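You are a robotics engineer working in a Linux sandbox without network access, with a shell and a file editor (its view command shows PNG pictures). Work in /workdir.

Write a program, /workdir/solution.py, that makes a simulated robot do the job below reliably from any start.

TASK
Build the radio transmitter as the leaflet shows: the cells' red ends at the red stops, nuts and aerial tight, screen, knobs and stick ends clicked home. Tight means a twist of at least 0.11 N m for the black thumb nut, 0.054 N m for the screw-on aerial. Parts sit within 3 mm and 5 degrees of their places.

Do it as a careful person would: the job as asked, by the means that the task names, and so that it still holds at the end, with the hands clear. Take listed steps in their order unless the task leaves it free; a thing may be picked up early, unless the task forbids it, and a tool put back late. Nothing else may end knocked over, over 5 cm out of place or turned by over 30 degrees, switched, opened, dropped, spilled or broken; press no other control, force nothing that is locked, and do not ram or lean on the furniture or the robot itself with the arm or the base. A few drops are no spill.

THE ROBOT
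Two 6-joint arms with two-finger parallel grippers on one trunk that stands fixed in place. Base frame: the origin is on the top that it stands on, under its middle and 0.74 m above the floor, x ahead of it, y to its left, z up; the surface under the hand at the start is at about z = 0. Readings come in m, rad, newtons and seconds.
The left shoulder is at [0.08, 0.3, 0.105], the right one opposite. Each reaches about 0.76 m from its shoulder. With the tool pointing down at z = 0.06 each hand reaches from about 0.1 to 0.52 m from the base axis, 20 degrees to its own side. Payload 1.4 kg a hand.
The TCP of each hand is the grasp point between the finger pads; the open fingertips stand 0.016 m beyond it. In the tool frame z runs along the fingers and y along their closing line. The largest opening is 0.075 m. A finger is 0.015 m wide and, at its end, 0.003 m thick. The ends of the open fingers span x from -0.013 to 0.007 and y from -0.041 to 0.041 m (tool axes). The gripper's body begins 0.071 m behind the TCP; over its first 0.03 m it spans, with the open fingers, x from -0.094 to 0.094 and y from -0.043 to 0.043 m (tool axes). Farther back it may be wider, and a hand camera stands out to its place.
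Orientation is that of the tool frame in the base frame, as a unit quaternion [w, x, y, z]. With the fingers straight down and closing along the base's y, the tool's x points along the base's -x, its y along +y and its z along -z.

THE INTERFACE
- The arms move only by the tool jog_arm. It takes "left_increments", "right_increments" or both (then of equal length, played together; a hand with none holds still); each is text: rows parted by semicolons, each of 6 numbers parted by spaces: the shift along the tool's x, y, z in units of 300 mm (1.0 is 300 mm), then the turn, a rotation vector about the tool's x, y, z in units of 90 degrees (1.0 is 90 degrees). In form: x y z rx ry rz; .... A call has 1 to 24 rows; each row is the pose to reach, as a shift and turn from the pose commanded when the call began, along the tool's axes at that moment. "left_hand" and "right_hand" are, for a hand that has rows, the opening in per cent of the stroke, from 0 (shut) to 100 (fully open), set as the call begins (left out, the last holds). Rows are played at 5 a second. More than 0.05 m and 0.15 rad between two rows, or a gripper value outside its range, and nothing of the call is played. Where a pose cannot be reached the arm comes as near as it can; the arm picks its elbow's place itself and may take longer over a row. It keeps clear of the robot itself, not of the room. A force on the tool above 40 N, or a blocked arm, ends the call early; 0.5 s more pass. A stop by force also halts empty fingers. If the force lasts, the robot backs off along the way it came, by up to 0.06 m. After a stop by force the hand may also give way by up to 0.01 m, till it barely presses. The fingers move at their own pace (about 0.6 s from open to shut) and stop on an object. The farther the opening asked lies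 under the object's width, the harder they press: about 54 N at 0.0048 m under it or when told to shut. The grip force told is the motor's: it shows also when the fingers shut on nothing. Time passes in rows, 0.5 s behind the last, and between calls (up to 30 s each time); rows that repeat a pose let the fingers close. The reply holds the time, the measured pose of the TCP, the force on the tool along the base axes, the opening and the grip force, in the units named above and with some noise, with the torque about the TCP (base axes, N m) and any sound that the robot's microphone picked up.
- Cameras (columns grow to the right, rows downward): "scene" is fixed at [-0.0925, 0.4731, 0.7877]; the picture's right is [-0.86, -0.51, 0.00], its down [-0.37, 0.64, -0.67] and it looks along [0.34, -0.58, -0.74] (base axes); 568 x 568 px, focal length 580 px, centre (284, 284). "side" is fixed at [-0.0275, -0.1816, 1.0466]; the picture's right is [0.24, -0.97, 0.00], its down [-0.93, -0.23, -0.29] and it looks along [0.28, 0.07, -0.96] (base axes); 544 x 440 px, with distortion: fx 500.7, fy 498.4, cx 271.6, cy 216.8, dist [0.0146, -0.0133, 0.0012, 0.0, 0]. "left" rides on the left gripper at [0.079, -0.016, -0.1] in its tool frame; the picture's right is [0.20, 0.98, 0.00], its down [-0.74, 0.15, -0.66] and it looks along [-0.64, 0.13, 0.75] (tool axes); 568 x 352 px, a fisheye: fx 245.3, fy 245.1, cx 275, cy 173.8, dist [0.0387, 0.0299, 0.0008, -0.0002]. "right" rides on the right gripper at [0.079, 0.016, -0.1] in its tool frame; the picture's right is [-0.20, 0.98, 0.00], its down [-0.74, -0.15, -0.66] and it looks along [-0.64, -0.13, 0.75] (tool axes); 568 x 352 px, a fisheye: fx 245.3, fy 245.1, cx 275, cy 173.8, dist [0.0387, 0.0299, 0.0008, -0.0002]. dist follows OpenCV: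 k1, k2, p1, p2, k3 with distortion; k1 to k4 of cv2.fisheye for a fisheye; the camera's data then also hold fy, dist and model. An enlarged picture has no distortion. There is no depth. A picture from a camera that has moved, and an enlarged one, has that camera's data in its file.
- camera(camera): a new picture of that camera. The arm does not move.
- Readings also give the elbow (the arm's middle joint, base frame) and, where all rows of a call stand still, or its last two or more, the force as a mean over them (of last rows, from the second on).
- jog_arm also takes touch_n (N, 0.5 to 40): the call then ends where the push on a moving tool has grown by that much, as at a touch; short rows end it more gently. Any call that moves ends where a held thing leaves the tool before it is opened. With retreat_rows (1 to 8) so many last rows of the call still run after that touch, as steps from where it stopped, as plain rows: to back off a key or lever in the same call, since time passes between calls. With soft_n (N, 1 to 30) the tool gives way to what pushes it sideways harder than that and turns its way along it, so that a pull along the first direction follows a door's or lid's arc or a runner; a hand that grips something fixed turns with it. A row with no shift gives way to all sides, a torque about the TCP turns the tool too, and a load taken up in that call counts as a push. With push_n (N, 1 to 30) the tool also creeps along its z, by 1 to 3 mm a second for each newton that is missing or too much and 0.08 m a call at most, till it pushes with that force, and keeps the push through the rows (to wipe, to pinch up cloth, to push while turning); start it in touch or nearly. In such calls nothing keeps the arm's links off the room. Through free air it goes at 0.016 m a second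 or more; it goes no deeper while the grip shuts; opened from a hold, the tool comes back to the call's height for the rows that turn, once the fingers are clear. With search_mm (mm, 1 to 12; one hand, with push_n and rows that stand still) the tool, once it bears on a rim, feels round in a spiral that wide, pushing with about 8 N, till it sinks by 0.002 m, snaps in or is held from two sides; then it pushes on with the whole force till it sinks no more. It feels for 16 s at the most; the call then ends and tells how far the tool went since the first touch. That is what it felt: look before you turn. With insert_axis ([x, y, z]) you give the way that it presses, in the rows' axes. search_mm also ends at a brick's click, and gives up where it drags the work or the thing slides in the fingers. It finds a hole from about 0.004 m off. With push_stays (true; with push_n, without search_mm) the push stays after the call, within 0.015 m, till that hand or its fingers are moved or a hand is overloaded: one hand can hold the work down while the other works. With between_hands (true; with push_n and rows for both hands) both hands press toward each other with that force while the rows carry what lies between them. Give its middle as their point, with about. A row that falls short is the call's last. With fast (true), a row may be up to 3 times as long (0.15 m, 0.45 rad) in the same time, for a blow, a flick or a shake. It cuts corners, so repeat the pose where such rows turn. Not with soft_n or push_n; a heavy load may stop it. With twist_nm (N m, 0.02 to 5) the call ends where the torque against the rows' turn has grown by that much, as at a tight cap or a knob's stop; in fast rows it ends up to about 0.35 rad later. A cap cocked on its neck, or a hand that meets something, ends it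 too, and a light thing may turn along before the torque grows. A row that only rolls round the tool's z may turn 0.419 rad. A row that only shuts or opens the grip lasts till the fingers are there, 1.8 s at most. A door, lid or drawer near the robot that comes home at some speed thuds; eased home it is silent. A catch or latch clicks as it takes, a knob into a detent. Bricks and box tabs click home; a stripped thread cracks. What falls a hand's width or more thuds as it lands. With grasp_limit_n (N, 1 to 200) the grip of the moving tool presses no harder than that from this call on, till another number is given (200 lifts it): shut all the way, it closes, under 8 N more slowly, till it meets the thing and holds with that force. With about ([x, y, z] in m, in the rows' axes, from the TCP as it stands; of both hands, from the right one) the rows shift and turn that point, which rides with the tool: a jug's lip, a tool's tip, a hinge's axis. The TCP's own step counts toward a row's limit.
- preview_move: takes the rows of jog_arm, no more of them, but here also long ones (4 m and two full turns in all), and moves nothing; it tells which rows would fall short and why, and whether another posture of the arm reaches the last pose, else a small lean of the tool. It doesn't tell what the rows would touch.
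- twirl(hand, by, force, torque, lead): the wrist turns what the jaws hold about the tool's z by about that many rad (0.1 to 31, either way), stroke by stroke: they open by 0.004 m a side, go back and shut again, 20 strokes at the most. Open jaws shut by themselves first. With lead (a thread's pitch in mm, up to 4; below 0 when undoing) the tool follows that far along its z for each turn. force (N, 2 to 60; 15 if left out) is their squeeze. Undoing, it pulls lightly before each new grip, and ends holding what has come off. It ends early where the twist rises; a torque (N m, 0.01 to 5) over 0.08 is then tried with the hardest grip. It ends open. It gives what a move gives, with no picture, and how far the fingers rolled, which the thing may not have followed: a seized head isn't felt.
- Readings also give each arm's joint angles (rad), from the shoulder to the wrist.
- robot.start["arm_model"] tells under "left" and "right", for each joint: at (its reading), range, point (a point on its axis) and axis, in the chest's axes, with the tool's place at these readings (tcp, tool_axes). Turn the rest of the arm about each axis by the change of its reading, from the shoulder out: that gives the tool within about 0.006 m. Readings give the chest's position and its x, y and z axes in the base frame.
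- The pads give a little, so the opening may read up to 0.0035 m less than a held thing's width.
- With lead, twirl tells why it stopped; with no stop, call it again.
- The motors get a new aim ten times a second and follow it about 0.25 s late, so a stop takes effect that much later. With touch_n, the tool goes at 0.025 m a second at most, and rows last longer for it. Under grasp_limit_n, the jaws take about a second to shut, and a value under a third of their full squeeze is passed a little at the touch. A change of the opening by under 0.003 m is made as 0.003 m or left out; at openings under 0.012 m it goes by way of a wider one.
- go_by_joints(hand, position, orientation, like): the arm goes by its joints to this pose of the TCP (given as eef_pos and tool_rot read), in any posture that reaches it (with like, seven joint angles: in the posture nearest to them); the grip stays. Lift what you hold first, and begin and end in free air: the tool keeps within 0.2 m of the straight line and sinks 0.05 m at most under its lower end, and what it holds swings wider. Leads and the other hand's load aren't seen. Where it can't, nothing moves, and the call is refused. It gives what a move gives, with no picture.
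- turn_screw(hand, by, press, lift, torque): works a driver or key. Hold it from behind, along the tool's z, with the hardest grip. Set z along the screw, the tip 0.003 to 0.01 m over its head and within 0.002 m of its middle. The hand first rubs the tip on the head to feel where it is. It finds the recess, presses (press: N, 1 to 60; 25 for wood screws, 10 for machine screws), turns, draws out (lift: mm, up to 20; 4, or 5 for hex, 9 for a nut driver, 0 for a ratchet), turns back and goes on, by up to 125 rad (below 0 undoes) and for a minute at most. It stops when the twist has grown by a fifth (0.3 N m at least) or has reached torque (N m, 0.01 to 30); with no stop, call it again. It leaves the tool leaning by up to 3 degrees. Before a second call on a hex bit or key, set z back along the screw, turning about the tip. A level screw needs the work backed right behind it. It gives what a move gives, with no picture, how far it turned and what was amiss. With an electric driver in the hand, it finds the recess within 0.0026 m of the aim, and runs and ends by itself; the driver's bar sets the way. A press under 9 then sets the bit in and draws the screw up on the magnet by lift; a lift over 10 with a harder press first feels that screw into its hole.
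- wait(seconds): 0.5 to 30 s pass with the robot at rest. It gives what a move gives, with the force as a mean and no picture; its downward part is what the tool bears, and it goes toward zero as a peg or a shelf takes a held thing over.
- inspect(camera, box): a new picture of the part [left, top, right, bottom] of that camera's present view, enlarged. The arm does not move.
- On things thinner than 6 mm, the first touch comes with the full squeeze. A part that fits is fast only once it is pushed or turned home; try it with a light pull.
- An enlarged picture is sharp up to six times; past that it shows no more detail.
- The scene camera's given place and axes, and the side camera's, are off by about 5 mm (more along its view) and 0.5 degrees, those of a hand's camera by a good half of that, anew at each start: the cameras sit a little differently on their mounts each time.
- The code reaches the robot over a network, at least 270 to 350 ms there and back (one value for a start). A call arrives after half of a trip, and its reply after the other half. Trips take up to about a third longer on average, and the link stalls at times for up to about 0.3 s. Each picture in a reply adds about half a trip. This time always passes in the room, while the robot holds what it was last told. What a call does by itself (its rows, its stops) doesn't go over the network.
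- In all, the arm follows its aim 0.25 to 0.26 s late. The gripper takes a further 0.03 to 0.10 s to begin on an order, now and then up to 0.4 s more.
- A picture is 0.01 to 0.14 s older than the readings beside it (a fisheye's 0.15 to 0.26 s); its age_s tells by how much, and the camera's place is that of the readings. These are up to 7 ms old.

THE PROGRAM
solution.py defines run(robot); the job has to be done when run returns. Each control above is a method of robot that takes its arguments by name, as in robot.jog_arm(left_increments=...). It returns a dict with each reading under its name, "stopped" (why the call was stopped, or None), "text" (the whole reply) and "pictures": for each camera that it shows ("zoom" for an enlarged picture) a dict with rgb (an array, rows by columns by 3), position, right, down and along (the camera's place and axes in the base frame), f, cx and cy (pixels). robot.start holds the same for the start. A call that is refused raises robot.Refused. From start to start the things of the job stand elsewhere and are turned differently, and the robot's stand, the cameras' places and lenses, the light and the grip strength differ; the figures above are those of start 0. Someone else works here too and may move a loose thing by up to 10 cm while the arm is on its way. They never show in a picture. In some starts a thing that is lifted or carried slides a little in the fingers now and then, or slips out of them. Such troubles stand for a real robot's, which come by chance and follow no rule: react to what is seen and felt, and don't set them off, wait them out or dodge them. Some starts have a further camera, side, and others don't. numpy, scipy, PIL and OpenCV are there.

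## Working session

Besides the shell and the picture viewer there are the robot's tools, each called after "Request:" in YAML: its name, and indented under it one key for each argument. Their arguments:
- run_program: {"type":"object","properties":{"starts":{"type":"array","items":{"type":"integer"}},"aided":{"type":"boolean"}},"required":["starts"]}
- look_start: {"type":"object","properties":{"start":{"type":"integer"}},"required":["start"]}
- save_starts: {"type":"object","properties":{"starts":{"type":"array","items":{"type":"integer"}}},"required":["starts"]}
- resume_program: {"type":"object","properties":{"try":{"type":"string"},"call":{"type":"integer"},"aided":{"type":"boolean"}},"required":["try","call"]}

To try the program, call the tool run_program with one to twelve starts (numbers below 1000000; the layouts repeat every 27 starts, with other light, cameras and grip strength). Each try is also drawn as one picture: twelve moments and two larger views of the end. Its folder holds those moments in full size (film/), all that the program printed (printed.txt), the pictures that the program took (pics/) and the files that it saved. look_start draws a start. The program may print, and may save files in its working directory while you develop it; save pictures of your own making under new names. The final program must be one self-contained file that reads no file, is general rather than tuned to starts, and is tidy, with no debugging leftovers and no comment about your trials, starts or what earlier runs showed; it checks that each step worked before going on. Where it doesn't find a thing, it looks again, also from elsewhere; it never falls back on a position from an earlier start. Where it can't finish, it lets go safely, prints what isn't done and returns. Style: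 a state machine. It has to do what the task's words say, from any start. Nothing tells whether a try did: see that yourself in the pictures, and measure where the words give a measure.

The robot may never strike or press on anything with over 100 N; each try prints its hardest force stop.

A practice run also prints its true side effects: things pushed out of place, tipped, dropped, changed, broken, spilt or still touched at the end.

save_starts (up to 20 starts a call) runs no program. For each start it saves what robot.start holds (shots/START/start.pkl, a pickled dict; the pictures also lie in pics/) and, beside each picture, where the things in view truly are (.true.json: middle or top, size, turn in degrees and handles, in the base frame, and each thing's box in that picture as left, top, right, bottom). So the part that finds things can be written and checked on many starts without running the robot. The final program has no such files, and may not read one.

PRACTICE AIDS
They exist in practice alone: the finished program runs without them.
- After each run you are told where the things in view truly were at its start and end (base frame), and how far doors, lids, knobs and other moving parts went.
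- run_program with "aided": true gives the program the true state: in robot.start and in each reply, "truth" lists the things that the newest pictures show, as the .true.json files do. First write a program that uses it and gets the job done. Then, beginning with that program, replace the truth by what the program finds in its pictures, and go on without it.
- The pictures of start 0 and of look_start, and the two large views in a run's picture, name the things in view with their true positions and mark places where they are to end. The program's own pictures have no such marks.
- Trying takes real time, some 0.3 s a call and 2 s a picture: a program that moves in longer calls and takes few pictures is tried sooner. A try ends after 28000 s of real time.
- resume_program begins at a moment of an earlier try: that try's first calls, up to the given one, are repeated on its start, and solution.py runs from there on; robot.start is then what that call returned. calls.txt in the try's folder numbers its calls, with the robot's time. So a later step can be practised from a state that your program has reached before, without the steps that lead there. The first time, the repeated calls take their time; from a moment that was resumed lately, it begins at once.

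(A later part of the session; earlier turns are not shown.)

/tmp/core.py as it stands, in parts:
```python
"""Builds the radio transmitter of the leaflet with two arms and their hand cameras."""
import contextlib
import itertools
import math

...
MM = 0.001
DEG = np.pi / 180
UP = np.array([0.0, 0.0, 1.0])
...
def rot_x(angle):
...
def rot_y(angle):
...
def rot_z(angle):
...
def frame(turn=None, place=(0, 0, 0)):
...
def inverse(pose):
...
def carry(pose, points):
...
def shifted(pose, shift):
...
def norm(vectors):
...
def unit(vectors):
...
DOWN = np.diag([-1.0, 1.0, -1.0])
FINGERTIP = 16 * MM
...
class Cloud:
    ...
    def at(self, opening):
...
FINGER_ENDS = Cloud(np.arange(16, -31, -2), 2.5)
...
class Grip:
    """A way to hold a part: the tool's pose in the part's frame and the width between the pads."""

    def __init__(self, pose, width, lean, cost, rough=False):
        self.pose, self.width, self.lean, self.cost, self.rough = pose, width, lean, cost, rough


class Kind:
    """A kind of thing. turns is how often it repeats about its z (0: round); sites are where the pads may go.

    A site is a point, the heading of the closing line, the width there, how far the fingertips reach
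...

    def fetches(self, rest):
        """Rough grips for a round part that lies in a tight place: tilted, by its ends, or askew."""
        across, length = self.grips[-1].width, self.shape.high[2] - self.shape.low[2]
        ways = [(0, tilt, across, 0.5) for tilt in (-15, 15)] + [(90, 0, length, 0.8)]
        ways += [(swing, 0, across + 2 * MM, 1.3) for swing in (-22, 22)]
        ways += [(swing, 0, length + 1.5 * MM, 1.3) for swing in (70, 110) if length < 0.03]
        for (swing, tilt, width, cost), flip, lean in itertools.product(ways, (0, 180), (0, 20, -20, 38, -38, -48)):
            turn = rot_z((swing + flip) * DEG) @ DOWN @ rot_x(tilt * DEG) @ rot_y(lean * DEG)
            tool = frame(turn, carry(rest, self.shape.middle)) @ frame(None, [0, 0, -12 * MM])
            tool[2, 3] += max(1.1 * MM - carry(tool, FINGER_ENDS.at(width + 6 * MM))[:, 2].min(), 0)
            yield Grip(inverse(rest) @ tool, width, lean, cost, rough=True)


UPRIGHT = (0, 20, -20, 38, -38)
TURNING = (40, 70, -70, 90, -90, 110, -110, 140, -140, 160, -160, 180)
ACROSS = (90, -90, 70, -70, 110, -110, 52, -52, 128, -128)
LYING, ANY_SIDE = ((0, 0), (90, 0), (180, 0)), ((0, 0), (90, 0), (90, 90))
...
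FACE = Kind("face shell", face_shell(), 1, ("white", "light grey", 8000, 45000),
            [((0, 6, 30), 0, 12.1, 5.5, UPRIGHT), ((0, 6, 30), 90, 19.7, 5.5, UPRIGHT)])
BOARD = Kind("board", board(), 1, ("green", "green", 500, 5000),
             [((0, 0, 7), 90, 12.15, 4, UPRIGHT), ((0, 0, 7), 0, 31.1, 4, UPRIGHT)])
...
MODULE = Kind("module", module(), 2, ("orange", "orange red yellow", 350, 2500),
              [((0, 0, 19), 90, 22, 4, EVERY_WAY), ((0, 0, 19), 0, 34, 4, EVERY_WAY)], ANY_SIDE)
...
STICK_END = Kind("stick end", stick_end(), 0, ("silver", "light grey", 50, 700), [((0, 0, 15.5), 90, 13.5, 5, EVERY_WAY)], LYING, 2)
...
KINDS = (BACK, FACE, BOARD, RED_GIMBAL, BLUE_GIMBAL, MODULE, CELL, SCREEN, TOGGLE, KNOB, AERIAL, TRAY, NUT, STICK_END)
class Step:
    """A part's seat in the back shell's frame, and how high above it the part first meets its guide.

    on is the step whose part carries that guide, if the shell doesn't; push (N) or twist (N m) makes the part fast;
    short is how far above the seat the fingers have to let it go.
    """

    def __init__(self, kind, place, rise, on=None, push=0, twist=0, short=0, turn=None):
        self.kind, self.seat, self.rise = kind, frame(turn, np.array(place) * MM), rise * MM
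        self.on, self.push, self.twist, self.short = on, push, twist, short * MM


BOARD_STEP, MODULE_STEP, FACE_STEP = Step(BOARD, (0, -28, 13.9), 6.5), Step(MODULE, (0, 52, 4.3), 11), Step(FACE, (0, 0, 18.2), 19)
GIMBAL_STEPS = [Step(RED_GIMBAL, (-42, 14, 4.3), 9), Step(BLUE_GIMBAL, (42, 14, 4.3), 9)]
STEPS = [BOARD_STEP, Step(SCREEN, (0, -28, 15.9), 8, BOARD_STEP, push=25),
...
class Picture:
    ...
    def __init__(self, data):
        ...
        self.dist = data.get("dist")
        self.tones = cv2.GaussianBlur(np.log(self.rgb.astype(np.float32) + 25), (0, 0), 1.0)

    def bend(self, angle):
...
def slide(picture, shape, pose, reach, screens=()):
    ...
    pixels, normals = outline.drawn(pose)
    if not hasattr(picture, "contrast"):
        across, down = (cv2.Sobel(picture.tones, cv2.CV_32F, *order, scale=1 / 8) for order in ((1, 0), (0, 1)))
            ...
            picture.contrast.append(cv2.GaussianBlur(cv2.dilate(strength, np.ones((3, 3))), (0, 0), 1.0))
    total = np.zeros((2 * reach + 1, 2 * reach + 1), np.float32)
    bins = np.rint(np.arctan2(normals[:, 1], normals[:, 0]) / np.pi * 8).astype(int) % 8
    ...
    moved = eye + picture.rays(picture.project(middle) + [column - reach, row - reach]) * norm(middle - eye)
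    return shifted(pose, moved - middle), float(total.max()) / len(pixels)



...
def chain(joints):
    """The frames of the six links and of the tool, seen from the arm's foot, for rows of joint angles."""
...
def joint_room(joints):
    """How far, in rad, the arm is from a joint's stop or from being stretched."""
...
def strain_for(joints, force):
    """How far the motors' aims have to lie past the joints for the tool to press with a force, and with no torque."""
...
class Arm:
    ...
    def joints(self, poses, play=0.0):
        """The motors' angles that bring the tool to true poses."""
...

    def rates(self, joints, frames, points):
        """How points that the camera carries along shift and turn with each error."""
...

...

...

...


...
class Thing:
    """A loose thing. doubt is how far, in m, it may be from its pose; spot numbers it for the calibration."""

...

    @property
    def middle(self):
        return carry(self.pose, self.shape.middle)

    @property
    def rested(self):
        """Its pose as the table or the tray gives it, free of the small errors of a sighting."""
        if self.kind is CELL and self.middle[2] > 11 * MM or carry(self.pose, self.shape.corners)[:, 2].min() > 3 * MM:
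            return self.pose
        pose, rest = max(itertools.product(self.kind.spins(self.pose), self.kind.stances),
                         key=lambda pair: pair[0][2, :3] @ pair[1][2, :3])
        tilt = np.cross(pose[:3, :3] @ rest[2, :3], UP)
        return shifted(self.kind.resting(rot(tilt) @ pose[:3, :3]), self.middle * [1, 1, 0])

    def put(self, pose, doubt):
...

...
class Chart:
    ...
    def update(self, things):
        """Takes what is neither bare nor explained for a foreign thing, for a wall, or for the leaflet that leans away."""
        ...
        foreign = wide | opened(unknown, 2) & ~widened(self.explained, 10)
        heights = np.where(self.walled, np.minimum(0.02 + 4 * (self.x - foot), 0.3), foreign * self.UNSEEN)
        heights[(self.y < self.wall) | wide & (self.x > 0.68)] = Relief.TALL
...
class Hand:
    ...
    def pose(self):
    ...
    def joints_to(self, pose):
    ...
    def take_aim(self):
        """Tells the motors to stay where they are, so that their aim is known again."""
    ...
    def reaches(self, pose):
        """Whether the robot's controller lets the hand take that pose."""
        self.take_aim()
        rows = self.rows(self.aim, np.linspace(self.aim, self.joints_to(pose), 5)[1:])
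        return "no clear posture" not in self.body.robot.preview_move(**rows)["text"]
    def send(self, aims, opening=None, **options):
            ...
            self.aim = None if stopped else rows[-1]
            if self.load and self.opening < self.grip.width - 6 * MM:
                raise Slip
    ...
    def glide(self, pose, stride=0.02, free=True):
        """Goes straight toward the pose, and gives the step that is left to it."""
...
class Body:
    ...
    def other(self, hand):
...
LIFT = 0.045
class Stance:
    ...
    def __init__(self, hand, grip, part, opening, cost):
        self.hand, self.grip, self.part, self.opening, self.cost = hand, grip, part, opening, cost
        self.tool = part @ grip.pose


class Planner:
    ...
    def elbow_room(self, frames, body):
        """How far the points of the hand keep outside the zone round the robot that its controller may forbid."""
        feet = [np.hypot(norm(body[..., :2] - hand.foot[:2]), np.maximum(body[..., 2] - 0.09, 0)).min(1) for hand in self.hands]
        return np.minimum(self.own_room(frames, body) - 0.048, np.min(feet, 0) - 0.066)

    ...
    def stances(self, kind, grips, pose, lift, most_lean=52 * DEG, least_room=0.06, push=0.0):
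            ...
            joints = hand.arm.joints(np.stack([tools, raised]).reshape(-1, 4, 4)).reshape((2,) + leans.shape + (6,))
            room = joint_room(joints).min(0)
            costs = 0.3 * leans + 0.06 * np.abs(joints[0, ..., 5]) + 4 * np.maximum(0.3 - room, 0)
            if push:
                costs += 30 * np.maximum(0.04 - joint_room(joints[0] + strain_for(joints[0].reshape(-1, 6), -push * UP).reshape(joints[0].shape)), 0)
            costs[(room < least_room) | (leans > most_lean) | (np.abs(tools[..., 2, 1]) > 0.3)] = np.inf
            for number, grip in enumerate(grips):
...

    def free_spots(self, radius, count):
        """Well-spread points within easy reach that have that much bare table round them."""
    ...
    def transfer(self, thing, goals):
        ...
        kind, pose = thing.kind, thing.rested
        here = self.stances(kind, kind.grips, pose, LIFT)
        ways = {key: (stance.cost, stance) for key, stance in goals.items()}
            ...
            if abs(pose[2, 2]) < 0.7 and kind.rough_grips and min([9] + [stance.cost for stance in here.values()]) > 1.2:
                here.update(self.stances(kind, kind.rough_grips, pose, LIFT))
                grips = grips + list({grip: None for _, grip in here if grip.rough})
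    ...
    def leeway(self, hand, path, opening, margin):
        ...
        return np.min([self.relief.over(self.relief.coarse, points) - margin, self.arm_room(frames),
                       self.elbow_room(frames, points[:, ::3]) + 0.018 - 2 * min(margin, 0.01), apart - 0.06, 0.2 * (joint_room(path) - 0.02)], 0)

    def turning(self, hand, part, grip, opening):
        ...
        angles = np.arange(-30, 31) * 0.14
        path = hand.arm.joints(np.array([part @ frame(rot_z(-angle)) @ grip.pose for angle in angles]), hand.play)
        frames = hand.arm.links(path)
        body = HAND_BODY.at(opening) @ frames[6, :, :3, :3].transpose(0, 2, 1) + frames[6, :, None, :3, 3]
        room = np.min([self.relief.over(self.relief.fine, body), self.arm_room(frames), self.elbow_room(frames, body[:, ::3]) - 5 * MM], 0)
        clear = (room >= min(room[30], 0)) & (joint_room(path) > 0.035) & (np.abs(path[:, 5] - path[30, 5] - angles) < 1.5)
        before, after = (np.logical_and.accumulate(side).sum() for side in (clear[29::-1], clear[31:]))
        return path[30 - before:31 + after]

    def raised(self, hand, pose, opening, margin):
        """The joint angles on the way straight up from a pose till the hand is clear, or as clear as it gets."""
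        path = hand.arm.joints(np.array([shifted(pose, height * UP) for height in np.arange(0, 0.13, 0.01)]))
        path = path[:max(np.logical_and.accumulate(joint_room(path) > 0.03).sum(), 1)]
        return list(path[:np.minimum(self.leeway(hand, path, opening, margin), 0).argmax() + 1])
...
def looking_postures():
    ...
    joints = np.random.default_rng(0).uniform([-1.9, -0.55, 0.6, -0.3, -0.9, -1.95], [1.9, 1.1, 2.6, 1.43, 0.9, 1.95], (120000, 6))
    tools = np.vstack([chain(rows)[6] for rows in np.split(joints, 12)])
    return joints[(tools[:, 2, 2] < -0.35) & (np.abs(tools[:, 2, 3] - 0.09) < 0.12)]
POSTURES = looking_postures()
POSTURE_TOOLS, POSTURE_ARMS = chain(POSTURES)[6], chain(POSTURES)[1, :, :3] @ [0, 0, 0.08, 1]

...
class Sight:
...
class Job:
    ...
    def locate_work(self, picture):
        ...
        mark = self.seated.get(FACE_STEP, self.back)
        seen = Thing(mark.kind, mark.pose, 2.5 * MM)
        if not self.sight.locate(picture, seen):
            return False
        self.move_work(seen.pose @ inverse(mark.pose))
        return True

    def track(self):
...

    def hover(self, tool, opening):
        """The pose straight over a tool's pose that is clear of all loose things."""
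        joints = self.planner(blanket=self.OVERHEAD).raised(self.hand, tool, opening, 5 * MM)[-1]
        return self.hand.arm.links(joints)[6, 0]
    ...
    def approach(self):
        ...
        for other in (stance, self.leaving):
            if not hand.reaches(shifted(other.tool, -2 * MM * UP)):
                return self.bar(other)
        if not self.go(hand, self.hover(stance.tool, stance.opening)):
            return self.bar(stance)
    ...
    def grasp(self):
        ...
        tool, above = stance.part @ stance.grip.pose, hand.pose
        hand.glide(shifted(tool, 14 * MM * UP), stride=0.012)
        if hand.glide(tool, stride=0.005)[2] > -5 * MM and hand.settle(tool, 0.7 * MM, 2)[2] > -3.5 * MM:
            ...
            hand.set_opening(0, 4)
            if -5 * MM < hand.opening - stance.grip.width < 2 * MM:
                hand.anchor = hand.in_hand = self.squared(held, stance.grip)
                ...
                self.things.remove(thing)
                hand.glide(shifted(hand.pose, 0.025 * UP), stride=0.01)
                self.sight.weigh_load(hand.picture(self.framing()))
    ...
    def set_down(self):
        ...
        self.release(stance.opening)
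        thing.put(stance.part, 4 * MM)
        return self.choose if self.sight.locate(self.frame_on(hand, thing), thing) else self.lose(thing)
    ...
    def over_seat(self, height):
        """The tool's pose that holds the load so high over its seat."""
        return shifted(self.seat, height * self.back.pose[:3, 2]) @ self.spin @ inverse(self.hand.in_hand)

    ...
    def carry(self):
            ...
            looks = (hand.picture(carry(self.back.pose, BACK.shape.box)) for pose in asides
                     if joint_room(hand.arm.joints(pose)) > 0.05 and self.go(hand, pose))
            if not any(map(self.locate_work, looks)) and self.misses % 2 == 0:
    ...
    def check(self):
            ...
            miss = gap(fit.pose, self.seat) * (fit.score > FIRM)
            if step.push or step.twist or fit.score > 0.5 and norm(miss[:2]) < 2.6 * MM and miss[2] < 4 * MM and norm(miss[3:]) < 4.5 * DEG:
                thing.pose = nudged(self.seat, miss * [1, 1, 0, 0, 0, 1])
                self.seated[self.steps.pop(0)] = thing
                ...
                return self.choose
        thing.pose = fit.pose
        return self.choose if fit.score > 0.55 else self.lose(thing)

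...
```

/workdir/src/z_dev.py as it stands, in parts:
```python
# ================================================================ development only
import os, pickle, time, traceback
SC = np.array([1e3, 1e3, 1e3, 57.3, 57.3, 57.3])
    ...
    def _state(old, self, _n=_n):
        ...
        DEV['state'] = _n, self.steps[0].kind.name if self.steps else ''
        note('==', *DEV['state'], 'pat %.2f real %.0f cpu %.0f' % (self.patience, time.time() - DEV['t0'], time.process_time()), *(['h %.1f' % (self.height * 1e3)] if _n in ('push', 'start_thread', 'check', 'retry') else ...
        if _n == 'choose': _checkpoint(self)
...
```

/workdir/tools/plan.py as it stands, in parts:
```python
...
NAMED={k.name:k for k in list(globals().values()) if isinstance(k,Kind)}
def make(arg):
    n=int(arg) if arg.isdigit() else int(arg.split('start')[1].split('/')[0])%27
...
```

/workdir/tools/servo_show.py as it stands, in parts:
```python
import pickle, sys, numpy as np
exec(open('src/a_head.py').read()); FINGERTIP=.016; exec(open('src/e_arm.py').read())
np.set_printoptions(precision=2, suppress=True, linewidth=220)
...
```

```bash
cd /workdir; cp -r src /tmp/src_before_ctx; cat > /tmp/e1.py <<'EOF'
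from ed import *
# 1 link-angle room
sub('e_arm.py','''    def rates(self, joints, frames, points):''','''    def room(self, joints):
        """How far, in rad, the motors and the links are from a stop."""
        return np.minimum(joint_room(joints), joint_room(joints + self.errors[:6]))

    def rates(self, joints, frames, points):''')
sub('h_plan.py','room = joint_room(joints).min(0)','room = hand.arm.room(joints).min(0)')
sub('h_plan.py','''                costs += 30 * np.maximum(0.04 - joint_room(joints[0] + strain_for(joints[0].reshape(-1, 6), -push * UP).reshape(joints[0].shape)), 0)
''','''                strain = strain_for(joints[0].reshape(-1, 6), -push * UP).reshape(joints[0].shape)
                costs += 30 * np.maximum(0.04 - joint_room(joints[0] + strain), 0)
''')
sub('h_plan.py','''                       self.elbow_room(frames, points[:, ::3]) + 0.018 - 2 * min(margin, 0.01), apart - 0.06, 0.2 * (joint_room(path) - 0.02)], 0)''',
'''                       self.elbow_room(frames, points[:, ::3]) + 0.018 - 2 * min(margin, 0.01), apart - 0.06,
                       0.2 * (hand.arm.room(path) - 0.02)], 0)''')
sub('h_plan.py','''        path = hand.arm.joints(np.array([part @ frame(rot_z(-angle)) @ grip.pose for angle in angles]), hand.play)
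''','''        path, lifted = (hand.arm.joints(np.array([part @ frame(rot_z(-angle), height * UP) @ grip.pose for angle in angles]), hand.play)
                        for height in (0, 0.022))
''')
sub('h_plan.py','''        clear = (room >= min(room[30], 0)) & (joint_room(path) > 0.035) & (np.abs(path[:, 5] - path[30, 5] - angles) < 1.5)
''','''        clear = ((room >= min(room[30], 0)) & (hand.arm.room(path) > 0.035) & (hand.arm.room(lifted) > 0)
                 & (np.abs(path[:, 5] - path[30, 5] - angles) < 1.5))
''')
sub('h_plan.py','''    def raised(self, hand, pose, opening, margin):
        """The joint angles on the way straight up from a pose till the hand is clear, or as clear as it gets."""
        path = hand.arm.joints(np.array([shifted(pose, height * UP) for height in np.arange(0, 0.13, 0.01)]))
        path = path[:max(np.logical_and.accumulate(joint_room(path) > 0.03).sum(), 1)]''','''    def raised(self, hand, pose, opening, margin, away=UP):
        """The joint angles on the way straight up from a pose till the hand is clear, or as clear as it gets."""
        path = hand.arm.joints(np.array([shifted(pose, height * away) for height in np.arange(0, 0.13, 0.01)]))
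        path = path[:max(np.logical_and.accumulate(hand.arm.room(path) > 0.03).sum(), 1)]''')
sub('m_job.py','if joint_room(hand.arm.joints(pose)) > 0.05','if hand.arm.room(hand.arm.joints(pose)) > 0.05')
sub('m_job.py','''        seen = Thing(mark.kind, mark.pose, 2.5 * MM)
        if not self.sight.locate(picture, seen):
            return False
        self.move_work(seen.pose @ inverse(mark.pose))
        return True
''','''        for doubt in (2.5 * MM, 8 * MM):
            seen = Thing(mark.kind, mark.pose, doubt)
            fit = self.sight.locate(picture, seen)
            if fit and (doubt < 5 * MM or fit.score > 0.62):
                self.move_work(seen.pose @ inverse(mark.pose))
                return True
        return False
''')
# 2 face
sub('c_parts.py','''    short is how far above the seat the fingers have to let it go.
    """

    def __init__(self, kind, place, rise, on=None, push=0, twist=0, short=0, turn=None):
        self.kind, self.seat, self.rise = kind, frame(turn, np.array(place) * MM), rise * MM
        self.on, self.push, self.twist, self.short = on, push, twist, short * MM


BOARD_STEP, MODULE_STEP, FACE_STEP = Step(BOARD, (0, -28, 13.9), 6.5), Step(MODULE, (0, 52, 4.3), 11), Step(FACE, (0, 0, 18.2), 19)
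''','''    short is how far above the seat the fingers have to let it go; bias is how far along the shell's y it is urged at the last.
    """

    def __init__(self, kind, place, rise, on=None, push=0, twist=0, short=0, bias=0, turn=None):
        self.kind, self.seat, self.rise = kind, frame(turn, np.array(place) * MM), rise * MM
        self.on, self.push, self.twist, self.short, self.bias = on, push, twist, short * MM, bias * MM


BOARD_STEP, MODULE_STEP = Step(BOARD, (0, -28, 13.9), 6.5), Step(MODULE, (0, 52, 4.3), 11)
FACE_STEP, FACE_BY_CELLS = Step(FACE, (0, 0, 18.2), 19, bias=-2.2), np.array([0, -70, 0]) * MM
''')
sub('m_job.py','''        return shifted(self.seat, height * self.back.pose[:3, 2]) @ self.spin @ inverse(self.hand.in_hand)''',
'''        shift = self.back.pose[:3, :3] @ [0, self.step.bias * (height < 8 * MM), height]
        return shifted(self.seat, shift) @ self.spin @ inverse(self.hand.in_hand)''')
sub('m_job.py','''            if step.push or step.twist or fit.score > 0.5 and norm(miss[:2]) < 2.6 * MM and miss[2] < 4 * MM and norm(miss[3:]) < 4.5 * DEG:
''','''            near = fit.score > 0.5 and norm(miss[:2]) < 2.6 * MM and miss[2] < 4 * MM and norm(miss[3:]) < 4.5 * DEG
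            if step.kind is FACE:
                near &= (carry(fit.pose, FACE_BY_CELLS) - carry(self.seat, FACE_BY_CELLS))[2] < (4.3 - 3 * self.patience) * MM
            if step.push or step.twist or near:
''')
sub('m_job.py','''        thing.pose = fit.pose
        return self.choose if fit.score > 0.55''','''        self.spend(0.08)
        thing.pose = fit.pose
        return self.choose if fit.score > 0.55''')
# 3 leaflet
sub('f_world.py','np.minimum(0.02 + 4 * (self.x - foot), 0.3)','np.minimum(0.02 + 2.2 * (self.x - foot), 0.28)')
# 4 near base
sub('c_parts.py','''    """A way to hold a part: the tool's pose in the part's frame and the width between the pads."""

    def __init__(self, pose, width, lean, cost, rough=False):
        self.pose, self.width, self.lean, self.cost, self.rough = pose, width, lean, cost, rough
''','''    """A way to hold a part: the tool's pose in the part's frame and the width between the pads.

    In a rough grip the part may turn between the pads, down to its least width.
    """

    def __init__(self, pose, width, lean, cost, least=None):
        self.pose, self.width, self.lean, self.cost = pose, width, lean, cost
        self.rough, self.least = least is not None, least or width
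''')
cut('c_parts.py','    def fetches(self, rest):','\n\nUPRIGHT =','''    def fetches(self, rest):
        """Rough grips for a round part that lies in a tight place: tilted, askew, or by its ends."""
        across, length, middle = self.grips[-1].width, self.shape.high[2] - self.shape.low[2], carry(rest, self.shape.middle)
        swings = {0: 0.4, 90: 0.7, -22: 1.0, 22: 1.0, **dict.fromkeys((-45, 45, -68, 68) if length < 0.03 else (), 1.2)}
        for swing, flip, tilt, lean in itertools.product(swings, (0, 180), (0, -13, 13, -25, 25), (0, 20, -20, 30, 38, -38, -48)):
            cos, sin = math.cos(swing * DEG), abs(math.sin(swing * DEG))
            width = min(across * cos + length * sin, (across + 12 * MM * sin) / cos)
            turn = rot_z((swing + flip) * DEG) @ DOWN @ rot_x(tilt * DEG) @ rot_y(lean * DEG)
            tool = frame(turn, middle) @ frame(None, [0, 0, 4 * MM - FINGERTIP])
            excess = max(1.1 * MM - carry(tool, FINGER_ENDS.at(width + 6 * MM))[:, 2].min(), 0) / -turn[2, 2]
            if excess < 4 * MM + 0.1 * abs(lean) * MM:
                cost = swings[swing] + 0.012 * abs(tilt) + 60 * excess
                yield Grip(inverse(rest) @ tool @ frame(None, [0, 0, -excess]), width, lean, cost, across)
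''')
sub('g_hand.py','self.opening < self.grip.width - 6 * MM','self.opening < self.grip.least - 6 * MM')
sub('h_plan.py','''        self.tool = part @ grip.pose
''','''        self.tool = part @ grip.pose
        self.away = -self.tool[:3, 2] if grip.rough else UP
''')
sub('h_plan.py','''        feet = [np.hypot(norm(body[..., :2] - hand.foot[:2]), np.maximum(body[..., 2] - 0.09, 0)).min(1) for hand in self.hands]
''','''        feet = [norm(body - hand.foot + 0.01 * UP).min(1) for hand in self.hands]
''')
sub('h_plan.py','''    def free_spots(self''','''    def granted(self, stances, most=None):
        """The easiest of the stances; of those near an arm's foot, only such as the robot's controller allows."""
        allowed = ((key, stance) for key, stance in sorted(stances.items(), key=lambda item: item[1].cost)
                   if min(norm((stance.tool[:3, 3] - hand.foot)[:2]) for hand in self.hands) > 0.16 or stance.hand.reaches(stance.tool))
        return dict(itertools.islice(allowed, most))

    def free_spots(self''')
sub('h_plan.py','here = self.stances(kind, kind.grips, pose, LIFT)','here = self.granted(self.stances(kind, kind.grips, pose, LIFT))')
sub('h_plan.py','here.update(self.stances(kind, kind.rough_grips, pose, LIFT))','here.update(self.granted(self.stances(kind, kind.rough_grips, pose, LIFT), 8))')
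sub('g_hand.py','''        """Whether the robot's controller lets the hand take that pose."""
        self.take_aim()
        rows = self.rows(self.aim, np.linspace(self.aim, self.joints_to(pose), 5)[1:])''','''        """Whether the robot's controller lets the hand take that pose, with a little to spare."""
        self.take_aim()
        spare = 1.5 * MM * (unit((self.foot - pose[:3, 3]) * [1, 1, 0]) - UP)
        rows = self.rows(self.aim, np.linspace(self.aim, self.joints_to(shifted(pose, spare)), 5)[1:])''')
sub('m_job.py','hand.reaches(shifted(other.tool, -2 * MM * UP))','hand.reaches(other.tool)')
sub('m_job.py','''    def hover(self, tool, opening):''','''    def hover(self, tool, opening, away=UP):''')
sub('m_job.py','raised(self.hand, tool, opening, 5 * MM)[-1]','raised(self.hand, tool, opening, 5 * MM, away)[-1]')
sub('m_job.py','self.hover(stance.tool, stance.opening)','self.hover(stance.tool, stance.opening, stance.away)')
sub('m_job.py','hand.glide(shifted(tool, 14 * MM * UP), stride=0.012)','hand.glide(shifted(tool, 14 * MM * stance.away), stride=0.012)')
sub('m_job.py','if -5 * MM < hand.opening - stance.grip.width < 2 * MM:','if stance.grip.least - 5 * MM < hand.opening < stance.grip.width + 2 * MM:')
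sub('m_job.py','hand.glide(shifted(hand.pose, 0.025 * UP), stride=0.01)','hand.glide(shifted(hand.pose, 0.025 * stance.away / stance.away[2]), stride=0.01)')
sub('m_job.py','thing.put(stance.part, 4 * MM)','thing.put(stance.part, (8 if stance.grip.rough else 4) * MM)')
EOF
PYTHONPATH=tools python /tmp/e1.py && cat src/[a-y]_*.py > /tmp/core.py && cd /tmp && export OMP_NUM_THREADS=1 OPENBLAS_NUM_THREADS=1 && python -c "
import time,resource;t=time.time()
from core import *
print(time.time()-t, resource.getrusage(0).ru_maxrss/1e3)
for k in KINDS: print(k.name,len(k.grips),len(k.rough_grips))
import collections
print(collections.Counter((g.lean,round(g.width*1e3)) for g in STICK_END.rough_grips).most_common(50))
"; cd /workdir; cat tools/fakeall.sh; grep -n "def \|^class " tools/fake.py | head -60; cat src/j_find.py | sed -n 1,192p | grep -n "picture\.\(contrast\|labels\|[a-z_]*\) *=" ; sed -n 75,157p src/d_vision.py | grep -n "picture\.[a-z_]* *="
```

```text
1.2043416500091553 214.868
back shell 0 0
face shell 20 0
board 20 0
red gimbal 14 0
blue gimbal 14 0
module 28 0
cell 50 200
screen 22 0
toggle 14 0
knob 17 544
aerial 11 192
cell tray 0 0
thumb nut 15 560
stick end 17 352
[((0, 24), 24), ((20, 24), 24), ((-20, 24), 24), ((30, 24), 24), ((38, 24), 24), ((-38, 24), 24), ((-48, 24), 24), ((0, 19), 12), ((20, 19), 12), ((-20, 19), 12), ((30, 19), 12), ((38, 19), 12), ((-38, 19), 12), ((-48, 19), 12), ((0, 14), 10), ((20, 14), 10), ((-20, 14), 10), ((30, 14), 10), ((38, 14), 6), ((-38, 14), 6), ((-48, 14), 6), ((0, 21), 6), ((20, 21), 6), ((-20, 21), 6), ((30, 21), 6), ((38, 21), 6), ((-38, 21), 6), ((-48, 21), 6)]
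cd /workdir; export OMP_NUM_THREADS=1 OPENBLAS_NUM_THREADS=1
rm -rf /tmp/fake; for s in "$@"; do echo $s; done | xargs -P2 -I{} sh -c 'echo {} $(timeout 200 python tools/fake.py {} | tail -n 3) plans $(grep -c " plan " /tmp/fake/{}/log.txt) $(tail -n1 /tmp/fake/{}/log.txt)'
7:class Fake:
9:    def __init__(s,n):
11:    def jog_arm(s,**k):
23:    def preview_move(s,**k):
29:    def go_by_joints(s,**k): return s.r
30:    def twirl(s,**k): s.r=dict(s.r,stopped='tight');return s.r
31:    def camera(s,camera): return s.start
32:    def inspect(s,camera,box):
36:def init(self,picture,shape,pose,*a,**k):
47:def tones(p):
58:    picture.labels = np.where(robot, 0, labels).astype(np.uint8)
67:        picture.contrast = []
```

```bash
cd /workdir; cat > /tmp/e2.py <<'EOF'
from ed import *
cut('c_parts.py','            excess = max(1.1 * MM','\n\nUPRIGHT =','''            rise = unit(UP - turn[2, 1] * turn[:, 1])
            excess = max(1.1 * MM - carry(tool, FINGER_ENDS.at(width + 6 * MM))[:, 2].min(), 0) / rise[2]
            bite = 4 * MM + excess * rise @ turn[:, 2]
            if bite > (0 if 0 < abs(swing) < 90 else -1.5 * MM):
                yield Grip(inverse(rest) @ shifted(tool, excess * rise), width, lean, swings[swing] + 0.012 * abs(tilt) + 60 * excess, across)
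''')
EOF
PYTHONPATH=tools python /tmp/e2.py; cat src/[a-y]_*.py > /tmp/core.py; sed -n 1,135p src/j_find.py; sed -n 20,30p tools/fake.py
```

```text
# ---------------------------------------------------------------- finding things by their colours and edges

TONES = ("robot", "table", "red", "orange", "yellow", "green", "blue", "dark", "grey", "light")
PASSES_FOR = {
    "table": {"table": 1, "dark": 0.3, "grey": 0.4, "blue": 0.3},
    "red": {"red": 1, "orange": 0.3, "light": 0.3, "dark": 0.2},
    "orange": {"orange": 1, "red": 0.6, "yellow": 0.6},
    "yellow": {"yellow": 1, "orange": 0.6},
    "gold": {"yellow": 1, "orange": 1, "dark": 0.4, "grey": 0.4, "light": 0.5},
    "green": {"green": 1, "dark": 0.3, "light": 0.2, "grey": 0.2},
    "blue": {"blue": 1, "table": 0.6, "light": 0.5, "grey": 0.4},
    "dark": {"dark": 1, "grey": 0.7, "light": 0.2, "table": 0.15},
    "silver": {"light": 1, "grey": 1, "dark": 0.6, "table": 0.3},
    "white": {"light": 1, "grey": 0.7, "dark": 0.15, "table": 0.1}}
WORTH = {colour: np.array([0.5] + [tones.get(tone, 0) for tone in TONES[1:]], np.float32) for colour, tones in PASSES_FOR.items()}


def robot_in(picture):
    """Where the fingers show in a picture, and where any part of the robot may."""
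    fingers = np.zeros(picture.rgb.shape[:2], np.uint8)
    for solids, place in picture.fingers:
        blot(picture, fingers, solids, place, 3, 1)
    rays = picture.rays(np.stack(np.meshgrid(*(np.arange(2, size, 4) for size in picture.size)), 2))
    towards = picture.bones - picture.pose[:3, 3]
    arms = (rays @ towards.T > np.sqrt(np.maximum(norm(towards) ** 2 - 0.055 ** 2, 0))).any(2).astype(np.uint8)
    return cv2.erode(fingers, disc(8)) > 0, (fingers | cv2.resize(arms, tuple(picture.size), interpolation=cv2.INTER_NEAREST)) > 0


def tones_of(picture):
    """The number in TONES of each pixel."""
    if hasattr(picture, "labels"):
        return picture.labels
    fingers, robot = robot_in(picture)
    rgb = cv2.GaussianBlur(picture.rgb.astype(np.float32), (0, 0), 1.0) + 2
    if fingers.sum() > 300:
        grey = rgb[fingers].mean(0) / np.float32([1.05, 1.0, 0.96])
        picture.cast[:] = np.clip(grey.mean() / grey, 0.85, 1.18) ** 0.7
    rgb *= picture.cast
    hue, saturation, value = np.moveaxis(cv2.cvtColor(rgb, cv2.COLOR_RGB2HSV), 2, 0)
    soft = cv2.GaussianBlur(picture.tones, (0, 0), 1.0)
    slope = np.sqrt(sum((cv2.Sobel(soft, cv2.CV_32F, *order, scale=1 / 8) ** 2).mean(2) for order in ((1, 0), (0, 1))))
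    warmth = rgb[..., 0] / rgb[..., 2]
    bluish = (warmth < 0.8) & (hue > 180) & (hue < 230)
    smooth = np.where(warmth < 0.88, slope < 0.02, (slope < 0.012) & ((warmth < 1.06) | (value < 70))) & ~robot
    count, patches = cv2.connectedComponents(smooth.astype(np.uint8), connectivity=4)
    blue_patches = np.bincount(patches.ravel(), bluish.ravel(), count) > 0.3 * np.bincount(patches.ravel(), minlength=count)
    table = blue_patches[patches] & smooth | bluish & (warmth < 0.74) & (value > 50)
    around = cv2.blur((value * table).astype(np.float32), (61, 61)) + 0.02 * (np.median(value[table]) if table.any() else 120)
    brightness = value * (cv2.blur(table.astype(np.float32), (61, 61)) + 0.02) / around
    labels = np.select([brightness < 0.72, brightness < 1.15], [TONES.index("dark"), TONES.index("grey")], TONES.index("light"))
    labels[table] = TONES.index("table")
    vivid = (saturation > 0.42) & (saturation * value > 24)
    for tone, low, high in (("red", 335, 361), ("red", 0, 12), ("orange", 12, 38), ("yellow", 38, 68), ("green", 68, 172)):
        labels[vivid & (hue >= low) & (hue < high)] = TONES.index(tone)
    labels[(saturation > 0.66) & (hue > 203) & (hue < 250) & (brightness > 0.8)] = TONES.index("blue")
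    picture.labels = np.where(robot, 0, labels).astype(np.uint8)
    return picture.labels


def blot(picture, image, solids, place, margin, value):
    """Paints over solids in an image of the picture's size, and margin pixels round them."""
    for solid in solids:
        corners = carry(place, solid.corners)
        if (unit(corners - picture.pose[:3, 3]) @ picture.pose[:3, 2]).min() > 0.2:
            hull = cv2.convexHull(np.rint(picture.project(corners)).astype(np.int32))
            cv2.fillConvexPoly(image, hull, value)
            cv2.polylines(image, [hull], True, value, 2 * margin + 1)


def skin_in(picture, kind, pose):
    """The pixels and colours of the skin points of a kind that face the camera, with a ring of table round them."""
    points, normals, colours = kind.skin
    eye = carry(inverse(pose), picture.pose[:3, 3])
    shown = np.flatnonzero((normals * unit(eye - points)).sum(1) > 0.2)
    shown = shown[~hidden(kind.shape.solids, points[shown], eye)]
    hull = cv2.convexHull(picture.project(carry(pose, kind.shape.corners)).astype(np.float32))[:, 0]
    angles = np.arange(24) * np.pi / 12
    outward = np.c_[np.cos(angles), np.sin(angles)]
    ring = hull[(hull @ outward.T).argmax(0)] + outward * 4 * MM * picture.focal[0] / norm(eye)
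    return np.vstack([picture.project(carry(pose, points[shown])), ring]), np.r_[colours[shown], ["table"] * len(ring)]


def likeness(picture, pixels, colours, reach=0):
    """How well the colours at the pixels agree with the expected ones, for each shift up to reach."""
    shifts = np.arange(-reach, reach + 1, max(reach // 7, 1))
    u, v = np.rint(pixels).astype(int).T
    labels = np.pad(tones_of(picture), 1)
    seen = labels[np.clip(v[:, None, None] + shifts[:, None] + 1, 0, len(labels) - 1),
                  np.clip(u[:, None, None] + shifts + 1, 0, labels.shape[1] - 1)]
    total, weights = 0, 0
    for colour in set(colours):
        own = colours == colour
        weight = own.sum() ** 0.5
        total, weights = total + weight * WORTH[colour][seen[own]].mean(0), weights + weight
    return total / weights, shifts


def patches_of(picture, kind, known, chart):
    """The middle pixels of the patches of colour that could belong to a thing of that kind."""
    _, tones, least, most = kind.telltale
    mask = np.isin(tones_of(picture), [TONES.index(tone) for tone in tones.split()]).astype(np.uint8)
    scale = picture.focal[0] / picture.pose[2, 3] * MM * max(-picture.pose[2, 2], 0.7)
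    for thing in known:
        if TRAY not in (kind, thing.kind) or CELL not in (kind, thing.kind):
            blot(picture, mask, thing.shape.solids, thing.pose, int(2 * scale), 0)
        elif kind is TRAY:
            blot(picture, mask, thing.shape.solids, thing.pose, 0, 1)
    mask = cv2.morphologyEx(mask, cv2.MORPH_CLOSE, disc(max(scale * min(least ** 0.5 / 8, 4), 1)))
    mask = opened(mask, scale * min(least ** 0.5 / 6, 20)).astype(np.uint8)
    _, _, boxes, middles = cv2.connectedComponentsWithStats(mask)
    for box, middle in zip(boxes[1:], middles[1:]):
        place = picture.on_level(middle, 0.01)
        pitch = norm(place - picture.pose[:3, 3]) / picture.focal[0]
        if least < box[4] * (pitch / MM) ** 2 < most and kind.size > 28 * pitch and chart.open[chart.cell(place)]:
            yield middle


def rests_of(kind, toppled):
    """The poses over the origin in which a thing of that kind may be met."""
    for rest in kind.stances if toppled or kind in (STICK_END, AERIAL) else kind.stances[:1]:
        period = (kind.turns or 360) if abs(rest[2, 2]) > 0.7 else 1
        for yaw in np.arange(0, 360 / period, np.clip(0.9 / kind.size, 5, 20)):
            yield frame(rot_z(yaw * DEG), (2 * MM if kind is CELL else 0) * UP) @ rest


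def recognise(picture, kind, pixel, known, sway, toppled=False):
    """The best (merit, pose) of a thing of that kind whose telltale colour is at the pixel."""
    place, guesses = picture.on_level(pixel, 0.01) * [1, 1, 0], []
    reach = int((4 * MM + 0.1 * kind.size) * picture.focal[0] / norm(place - picture.pose[:3, 3]))
    for rest in rests_of(kind, toppled):
        pose = shifted(rest, place)
        pixels, colours = skin_in(picture, kind, pose)
        telltale = pixels[colours == kind.telltale[0]]
            q=S.Rotation.from_matrix(P[:3,:3]).as_quat();r[h+'_tool_rot']=[q[3],*q[:3]];r[h+'_eef_pos']=list(P[:3,3]);r['time_s']+=.2*len(rows)+.8
            if h+'_hand' in k: r[h+'_opening']=k[h+'_hand']*.00075 or S.DEV['job'].taking.grip.width-.001
        return r
    def preview_move(s,**k):
        j=S.DEV['job'];name=list(k)[0].split('_')[0];h=[x for x in j.body.hands if x.name==name][0];v=np.array(list(k.values())[0].split(';')[-1].split(),float)
        T=h.reading@S.frame(S.rot(v[3:]*np.pi/2),v[:3]*.3);fr=np.array([[shifted(f[0],h.foot)] for f in chain(joints_for(shifted(T,-h.foot)))])
        room=j.planner().elbow_room(fr,carry(T,np.vstack([HAND_BODY.at(h.opening),FINGER_ENDS.at(h.opening)]))[None])[0]
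        if room<-.003: S.note('BARRED',room)
        return {'text':'no clear posture' if room<-.003 else 'ok'}
    def go_by_joints(s,**k): return s.r
    def twirl(s,**k): s.r=dict(s.r,stopped='tight');return s.r
```

```bash
cd /workdir; cat > /tmp/e3.py <<'EOF'
from ed import *
sub('a_head.py','import contextlib\n','import contextlib\nimport functools\n')
sub('d_vision.py','''        self.tones = cv2.GaussianBlur(np.log(self.rgb.astype(np.float32) + 25), (0, 0), 1.0)
''','''
    @property
    @functools.lru_cache(2)
    def tones(self):
        return cv2.GaussianBlur(np.log(self.rgb.astype(np.float32) + 25), (0, 0), 1.0)

    @functools.cached_property
    def contrast(self):
        """How plain an edge, from 0 to 255, there is at each pixel across each of eight directions."""
        across, down = (cv2.Sobel(self.tones, cv2.CV_32F, *order, scale=1 / 8) for order in ((1, 0), (0, 1)))
        slopes = np.array([np.sqrt(((across * math.cos(angle) + down * math.sin(angle)) ** 2).mean(2)) for angle in np.arange(8) * np.pi / 8])
        strengths = (255 * np.clip((slopes - np.roll(slopes, 4, 0) - 0.004) / 0.03, 0, 1)).astype(np.uint8)
        return [cv2.GaussianBlur(cv2.dilate(strength, np.ones((3, 3))), (0, 0), 1.0) for strength in strengths]
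''')
cut('d_vision.py','    if not hasattr(picture, "contrast"):','    total = np.zeros((2 * reach','')
sub('d_vision.py','float(total.max()) / len(pixels)','float(total.max()) / 255 / len(pixels)')
sub('i_look.py','chain(rows)[6] for rows in np.split(joints, 12)','chain(rows)[6].copy() for rows in np.split(joints, 40)')
sub('i_look.py','POSTURE_TOOLS, POSTURE_ARMS = chain(POSTURES)[6], ','POSTURE_TOOLS, POSTURE_ARMS = chain(POSTURES)[6].copy(), ')
sub('z_dev.py',"'pat %.2f real %.0f cpu %.0f' % (self.patience, time.time() - DEV['t0'], time.process_time())","'pat %.2f real %.0f cpu %.0f mem %d' % (self.patience, time.time() - DEV['t0'], time.process_time(), resource.getrusage(0).ru_maxrss / 1e3)")
sub('z_dev.py','import os, pickle,','import os, resource, pickle,')
EOF
PYTHONPATH=tools python /tmp/e3.py; grep -n "tones *=\|\.tones" src/*.py tools/fake.py | cut -c1-170; sed -i 's/^def make(arg):/Hand.reaches=lambda s,p:True\ndef make(arg):/' tools/plan.py; cat src/[a-y]_*.py > /tmp/core.py; export OMP_NUM_THREADS=1 OPENBLAS_NUM_THREADS=1; (python tools/plan.py runs/021_start115/ck/0305.pkl 5 16 1 19 &  python tools/plan.py 0 7 17 20 21 23 26; wait); bash tools/lg.sh 021_start118 800 1140 'glide|travel|take_aim|stroke' 170 | head -90
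```

```text
src/d_vision.py:25:        across, down = (cv2.Sobel(self.tones, cv2.CV_32F, *order, scale=1 / 8) for order in ((1, 0), (0, 1)))
src/d_vision.py:105:        profile = self.picture.sample(self.picture.tones, grid).mean(1)
src/i_look.py:62:    tones = picture.sample(picture.tones, picture.project(carry(pose, arcs))).mean(2)
src/j_find.py:42:    soft = cv2.GaussianBlur(picture.tones, (0, 0), 1.0)
tools/fake.py:52:S.Fit.__init__=init;S.slide=lambda picture,shape,pose,*a:(pose,1);S._flush=lambda:0;S.tones_of=tones;S.merit=lambda *a:.8
021_start115 | hops 7 slow 1.0
0 | hops 7 slow 2.9
7 | hops 6 slow 0.9
5 | hops 10 slow 1.5
17 | hops 5 slow 3.3
16 | hops 9 slow 1.4
20 | hops 5 slow 2.8
1 | hops 7 slow 1.5
21 | hops 8 slow 0.9
23 | hops 4 slow 2.6 | cell@[ 0.14 -0.31] r-70(2.9,0.8)
19 | hops 11 slow 2.9
26 | hops 11 slow 2.7
800 pic 158 locate stick end True 0.671 344 moved [-0.1 -2.61 0.67 -0.7 1.2 -1.87] z 8.2 tilt 90.48
800 merit 0.73
800 == grasp stick end pat 0.97
801 glide [0.33 -2.12 -44.42] left [-0.11 1.18 -0.09 -0.12 -0.11 0.1]
802 glide [-0.11 1.18 -14.09] left [-0.44 0.59 0.18 -0.16 -0.26 0.46]
803 glide [-0.44 0.59 0.18] left [-0.25 -0.28 0.77 0.1 -0.24 0.05]
804 jog_arm right {'right_hand': 0.0} F [0.6, -0.3, -1.2] T 0.0 op 0.013 56.8 
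805 glide [0. 0. 25.] left [0.01 -0.21 1.17 -0.07 0.34 -0.04]
806 pic 159 load stick end True 0.528 off [0.01 0.04 -0.34 0.04 0.57 -0.09] 
806 == set_down stick end pat 0.97
807 travel right 8 q [1.38 0.12 2.03 0.95 -0.03 -0.22] left [1.16 -1.19 -0.72 -0.16 -0.04 0.02]
808 pic 160 load stick end True 0.501 off [-0.01 0.03 -0.31 0.04 0.58 -0.06] 
809 glide [0.72 -1.12 -17.7] left [0.11 -0.48 0.05 0. -0.04 0.02]
810 glide [0.11 -0.48 -4.95] left [0.14 -0.41 -2.55 0. -0.03 0.1]
813 glide [0. 0. 30.] left [0.03 -0.91 0.25 -0.07 0.07 -0.14]
814 pic 161 locate stick end True 0.644 344 moved [1.59 -0.08 1.28 -0.31 0.06 -1.81] z 8.1 tilt 90.31
814 == choose stick end pat 0.97
814 plan stick end [0.12 -0.06 0.01] 2 0.9s [('left', 40, '', 14, 28, 0.27, [0.12, -0.07, 0.01])), ('left', 40, '', 14, 28, 0.31, [0.12, 0.06, 0.]))]
814 == approach stick end pat 0.95
815 travel right 4 q [-0.4 -0.1 1.59 1.4 0.01 0.] left [-0.93 0.31 -0.88 0.37 0.03 0.01]
819 travel left 2 q [-1.28 -0.19 2.4 0.1 0.25 0.21] left [1.58 -2.1 1.68 -0.04 -0.47 0.28]
820 pic 162 locate stick end True 0.673 239 moved [0.29 0.42 -0.9 -2.04 -0.33 0.71] z 7.2 tilt 92.35
820 merit 0.731
820 == grasp stick end pat 0.95
821 glide [0.94 -1.43 -45.06] left [1.2 -1.7 2.47 -0.52 -0.38 -0.08]
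822 glide [1.2 -1.7 -11.53] left [1.11 -1.93 -0.25 -0.25 -0.41 0.23]
823 glide [1.11 -1.93 -0.25] left [1.25 -1.18 -0.94 -0.1 -0.27 0.15]
824 glide [1.25 -1.18 -0.94] left [0.21 -0.93 -0.14 -0.15 -0.13 0.08]
825 jog_arm left {'left_hand': 0.0} F [-0.3, 1.5, 2.5] T 0.01 op 0.012 56.4 
826 glide [0. 0. 25.] left [-0.42 -0.06 0.98 0.02 -0.23 0.12]
827 pic 163 load stick end True 0.624 off [-0.82 0.02 0.48 0.02 1.13 -0.02] SLID
827 == set_down stick end pat 0.95
829 travel left 8 q [-0.68 -0.21 2.62 0.65 0.68 -1.75] left [-1.92 0. 2.5 -0.68 -0.29 -0.02]
830 pic 164 load stick end True 0.621 off [0.1 0.02 -0.16 -0.06 -0.01 -0.05] 
831 glide [-1.54 0.11 -14.68] left [-0.63 -0.42 2.06 -0.33 -0.24 -0.06]
832 glide [-0.63 -0.42 -4.] left [0.33 0.07 -2.05 0.24 -0.73 0.15]
835 glide [0. 0. 30.] left [-1.55 -0.55 1.38 0.07 0.2 0.32]
836 pic 165 locate stick end True 0.52 151 moved [-1.68 0.11 -0.15 0.05 0.09 0.93] z -0.2 tilt 0.10
836 == choose stick end pat 0.95
836 plan stick end [0.12 0.06 0.01] 2 0.0s [('right', 0, '', 14, 28, 0.03, [0.12, 0.06, 0.])), ('right', 0, '', 14, 28, 0.14, [0.3 , 0. , 0.04]))]
836 == approach stick end pat 0.92
837 travel left 3 q [0.68 -0.11 1.61 1.39 -0.01 -0.01] left [-2.72 2.17 1.54 -0.38 0.2 -0.01]
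841 travel right 2 q [1.38 0.53 1.33 1.26 -0.03 0.29] left [0.1 0.86 0.65 0. -0.34 0.16]
842 pic 166 locate stick end True 0.559 228 moved [0.16 -1.01 0.2 -0.06 -0.08 1.72] z 0.1 tilt 0.02
842 merit 0.492
842 == search stick end pat 0.92
843 travel right 2 q [-0.4 -0.1 1.6 1.4 0. -0.01] left [0.56 1.77 -0.45 0.4 0.14 -0.22]
844 travel left 1 q [-0.36 -0.03 2.12 0.85 0.85 -1.02] left [-0.46 0.28 4.39 -0.5 -0.21 0.01]
845 sweep [167] wall -0.526
845 find stick end 1 0.0s
846 travel left 1 q [-0.22 -0.35 2.32 0.73 0.4 -1.79] left [-1.23 0.31 -1.07 0.1 0.49 -0.02]
848 travel left 1 q [-0.31 -0.16 2.09 1.11 0.61 -1.08] left [-0.44 0.08 1.81 -0.13 -0.17 0.21]
849 sweep [168, 169] wall -0.526
849 find stick end 2 0.0s
850 travel left 1 q [-0.22 0.16 1.63 0.98 0.63 -1.39] left [-0.45 0.8 -0.71 -0.25 -0.11 0.15]
852 travel left 1 q [0.03 0.43 1.24 0.96 0.73 -1.18] left [-0.88 -0.17 -2.3 -0.22 0.07 0.19]
854 travel left 1 q [0.17 -0.08 1.79 0.61 0.43 -0.86] left [-0.85 0.98 -1.85 -0.31 0.29 -0.06]
856 travel left 1 q [0.79 -0.3 1.91 1.08 0.82 -0.72] left [-1.62 1.47 -1.73 -0.5 0.42 0.21]
858 travel left 1 q [0.98 0.15 1.52 1.42 0.41 -0.5] left [-2.94 0.36 -0.77 -0.3 0.35 0.08]
860 travel left 1 q [0.87 -0.02 1.75 0.49 0.66 -1.14] left [-0.5 0.86 -2.98 -0.31 0.02 0.06]
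862 travel left 1 q [0.49 -0.09 1.89 1.07 0.34 -1.28] left [-1.75 -0.68 -1.52 -0.17 0.3 -0.08]
864 travel left 1 q [-0.43 -0.2 1.98 1.22 0.5 -1.43] left [0.82 0.26 -1.19 -0.06 -0.06 -0.01]
866 travel left 1 q [1.71 -0.24 1.98 0.78 0.47 -1.7] left [-0.66 -0.73 -3.41 -0.82 0.06 -0.17]
868 travel left 1 q [1.32 -0.05 1.91 1.31 0.16 -1.15] left [-1.56 -0.81 -1.05 -0.25 0.11 -0.16]
870 travel left 1 q [-0.05 0.16 1.8 1.1 0.85 -1.86] left [-1.63 -1.4 2.53 -0.48 -0.24 0.13]
872 travel left 1 q [0.02 -0.31 2.28 0.92 0.74 -1.77] left [-1.68 -0.72 1.36 0.21 0.25 -0.1]
874 travel left 2 q [-1.5 -0.2 2.09 1.29 0.24 -1.15] left [-0.54 -2.6 1.33 -0.62 -0.31 -0.16]
875 NOGO left [0.08 -0.1 0.2]
876 travel left 1 q [-1.26 -0.1 1.69 1.3 -0.46 0.57] left [0.05 -1.3 1.63 -0.06 -0.45 -0.18]
878 travel right 1 q [0.42 0.08 1.96 0.75 0.79 -1.92] left [0.81 0.01 -0.22 -0.06 -0.37 -0.01]
880 travel right 1 q [0.74 0.42 1.59 0.84 0.83 -1.89] left [0.63 1.41 0.64 -0.06 -0.02 0.18]
882 travel left 1 q [0.69 -0.11 1.6 1.39 -0.01 -0.01] left [-1.36 0.1 -0.96 -0.56 0.38 -0.12]
883 travel right 1 q [0.62 -0.18 1.9 0.62 0.32 -1.84] left [-0.74 -0.39 -2.5 0.25 -0. 0.]
886 travel right 1 q [0.6 -0.28 1.83 1.26 0.04 1.39] left [-0.49 -0.08 -1.72 -0.29 0.3 -0.]
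888 travel right 1 q [-0.71 -0.27 2.05 1.28 -0.16 0.23] left [0.33 -0.8 1. 0.1 0.03 -0.17]
890 travel right 1 q [-0.09 0.09 1.93 1.15 0.85 -1.62] left [0.08 -0.38 0.76 -0.39 -0.22 -0.09]
892 travel right 1 q [-0.14 -0.22 2.01 0.6 0.8 -1.94] left [-0.06 0.05 -1.36 0.03 0.15 -0.01]
894 travel right 1 q [0.12 0.2 1.7 0.21 0.15 -1.78] left [1.04 0.13 3.04 0.27 -0.46 0.41]
896 travel right 1 q [0.96 -0.27 2.1 1.31 0.43 -1.4] left [-1.26 -0.79 0.6 -0.23 -0.03 0.12]
898 travel right 1 q [0.96 -0.27 2.11 1.31 0.43 -1.4] left [-0.78 -1.28 0.7 -0.2 -0.04 0.02]
900 travel right 1 q [1.1 -0.21 1.89 1.08 0.77 -0.86] left [0.21 -0.91 2.04 0.22 -0.04 -0.02]
902 travel right 1 q [0.03 0.15 1.83 0.23 0.63 -1.72] left [1.36 1.28 0.6 -0.15 -0.25 0.01]
904 travel right 1 q [0.06 0.03 1.89 0.41 0.84 -1.92] left [0.4 -0.96 -1.72 -0.27 0.31 0.09]
906 travel right 1 q [0.76 -0.09 2.03 0.25 0.56 -1.78] left [-0.16 2.31 0.32 0.11 0.03 0.34]
908 travel right 1 q [1.06 -0.17 1.97 1.18 -0.74 0.91] left [0.05 -0.45 0.32 0.03 0.47 0.05]
909 sweep [170, 171, 172, 173, 174, 175, 176, 177, 178, 179, 180, 181, 182, 183, 184, 185, 186, 187, 188, 189, 190, 191, 192, 193, 194, 195, 196, 197, 198] wall -0.526
909 find stick end 29 3.2s 0.78 [0.119, 0.062] z1.0 0.62 [0.039, -0.105] z1.0 0.60 [0.277, -0.045] z-0.0 0.54 [0.313, -0.221] z-0.0
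910 travel right 1 q [0.43 -0.27 2.26 0.88 -0.77 0.92] left [0.65 0.55 0.17 -0.03 0.41 -0.08]
912 travel right 1 q [0.69 0.16 1.64 1.26 -0.55 -0.06] left [0.14 0.54 0.5 0.03 -0.44 -0.23]
914 travel right 1 q [0.69 -0.22 2.08 1.09 0.51 -1.24] left [1.84 -0.85 -0.49 -0.24 0.06 -0.]
```

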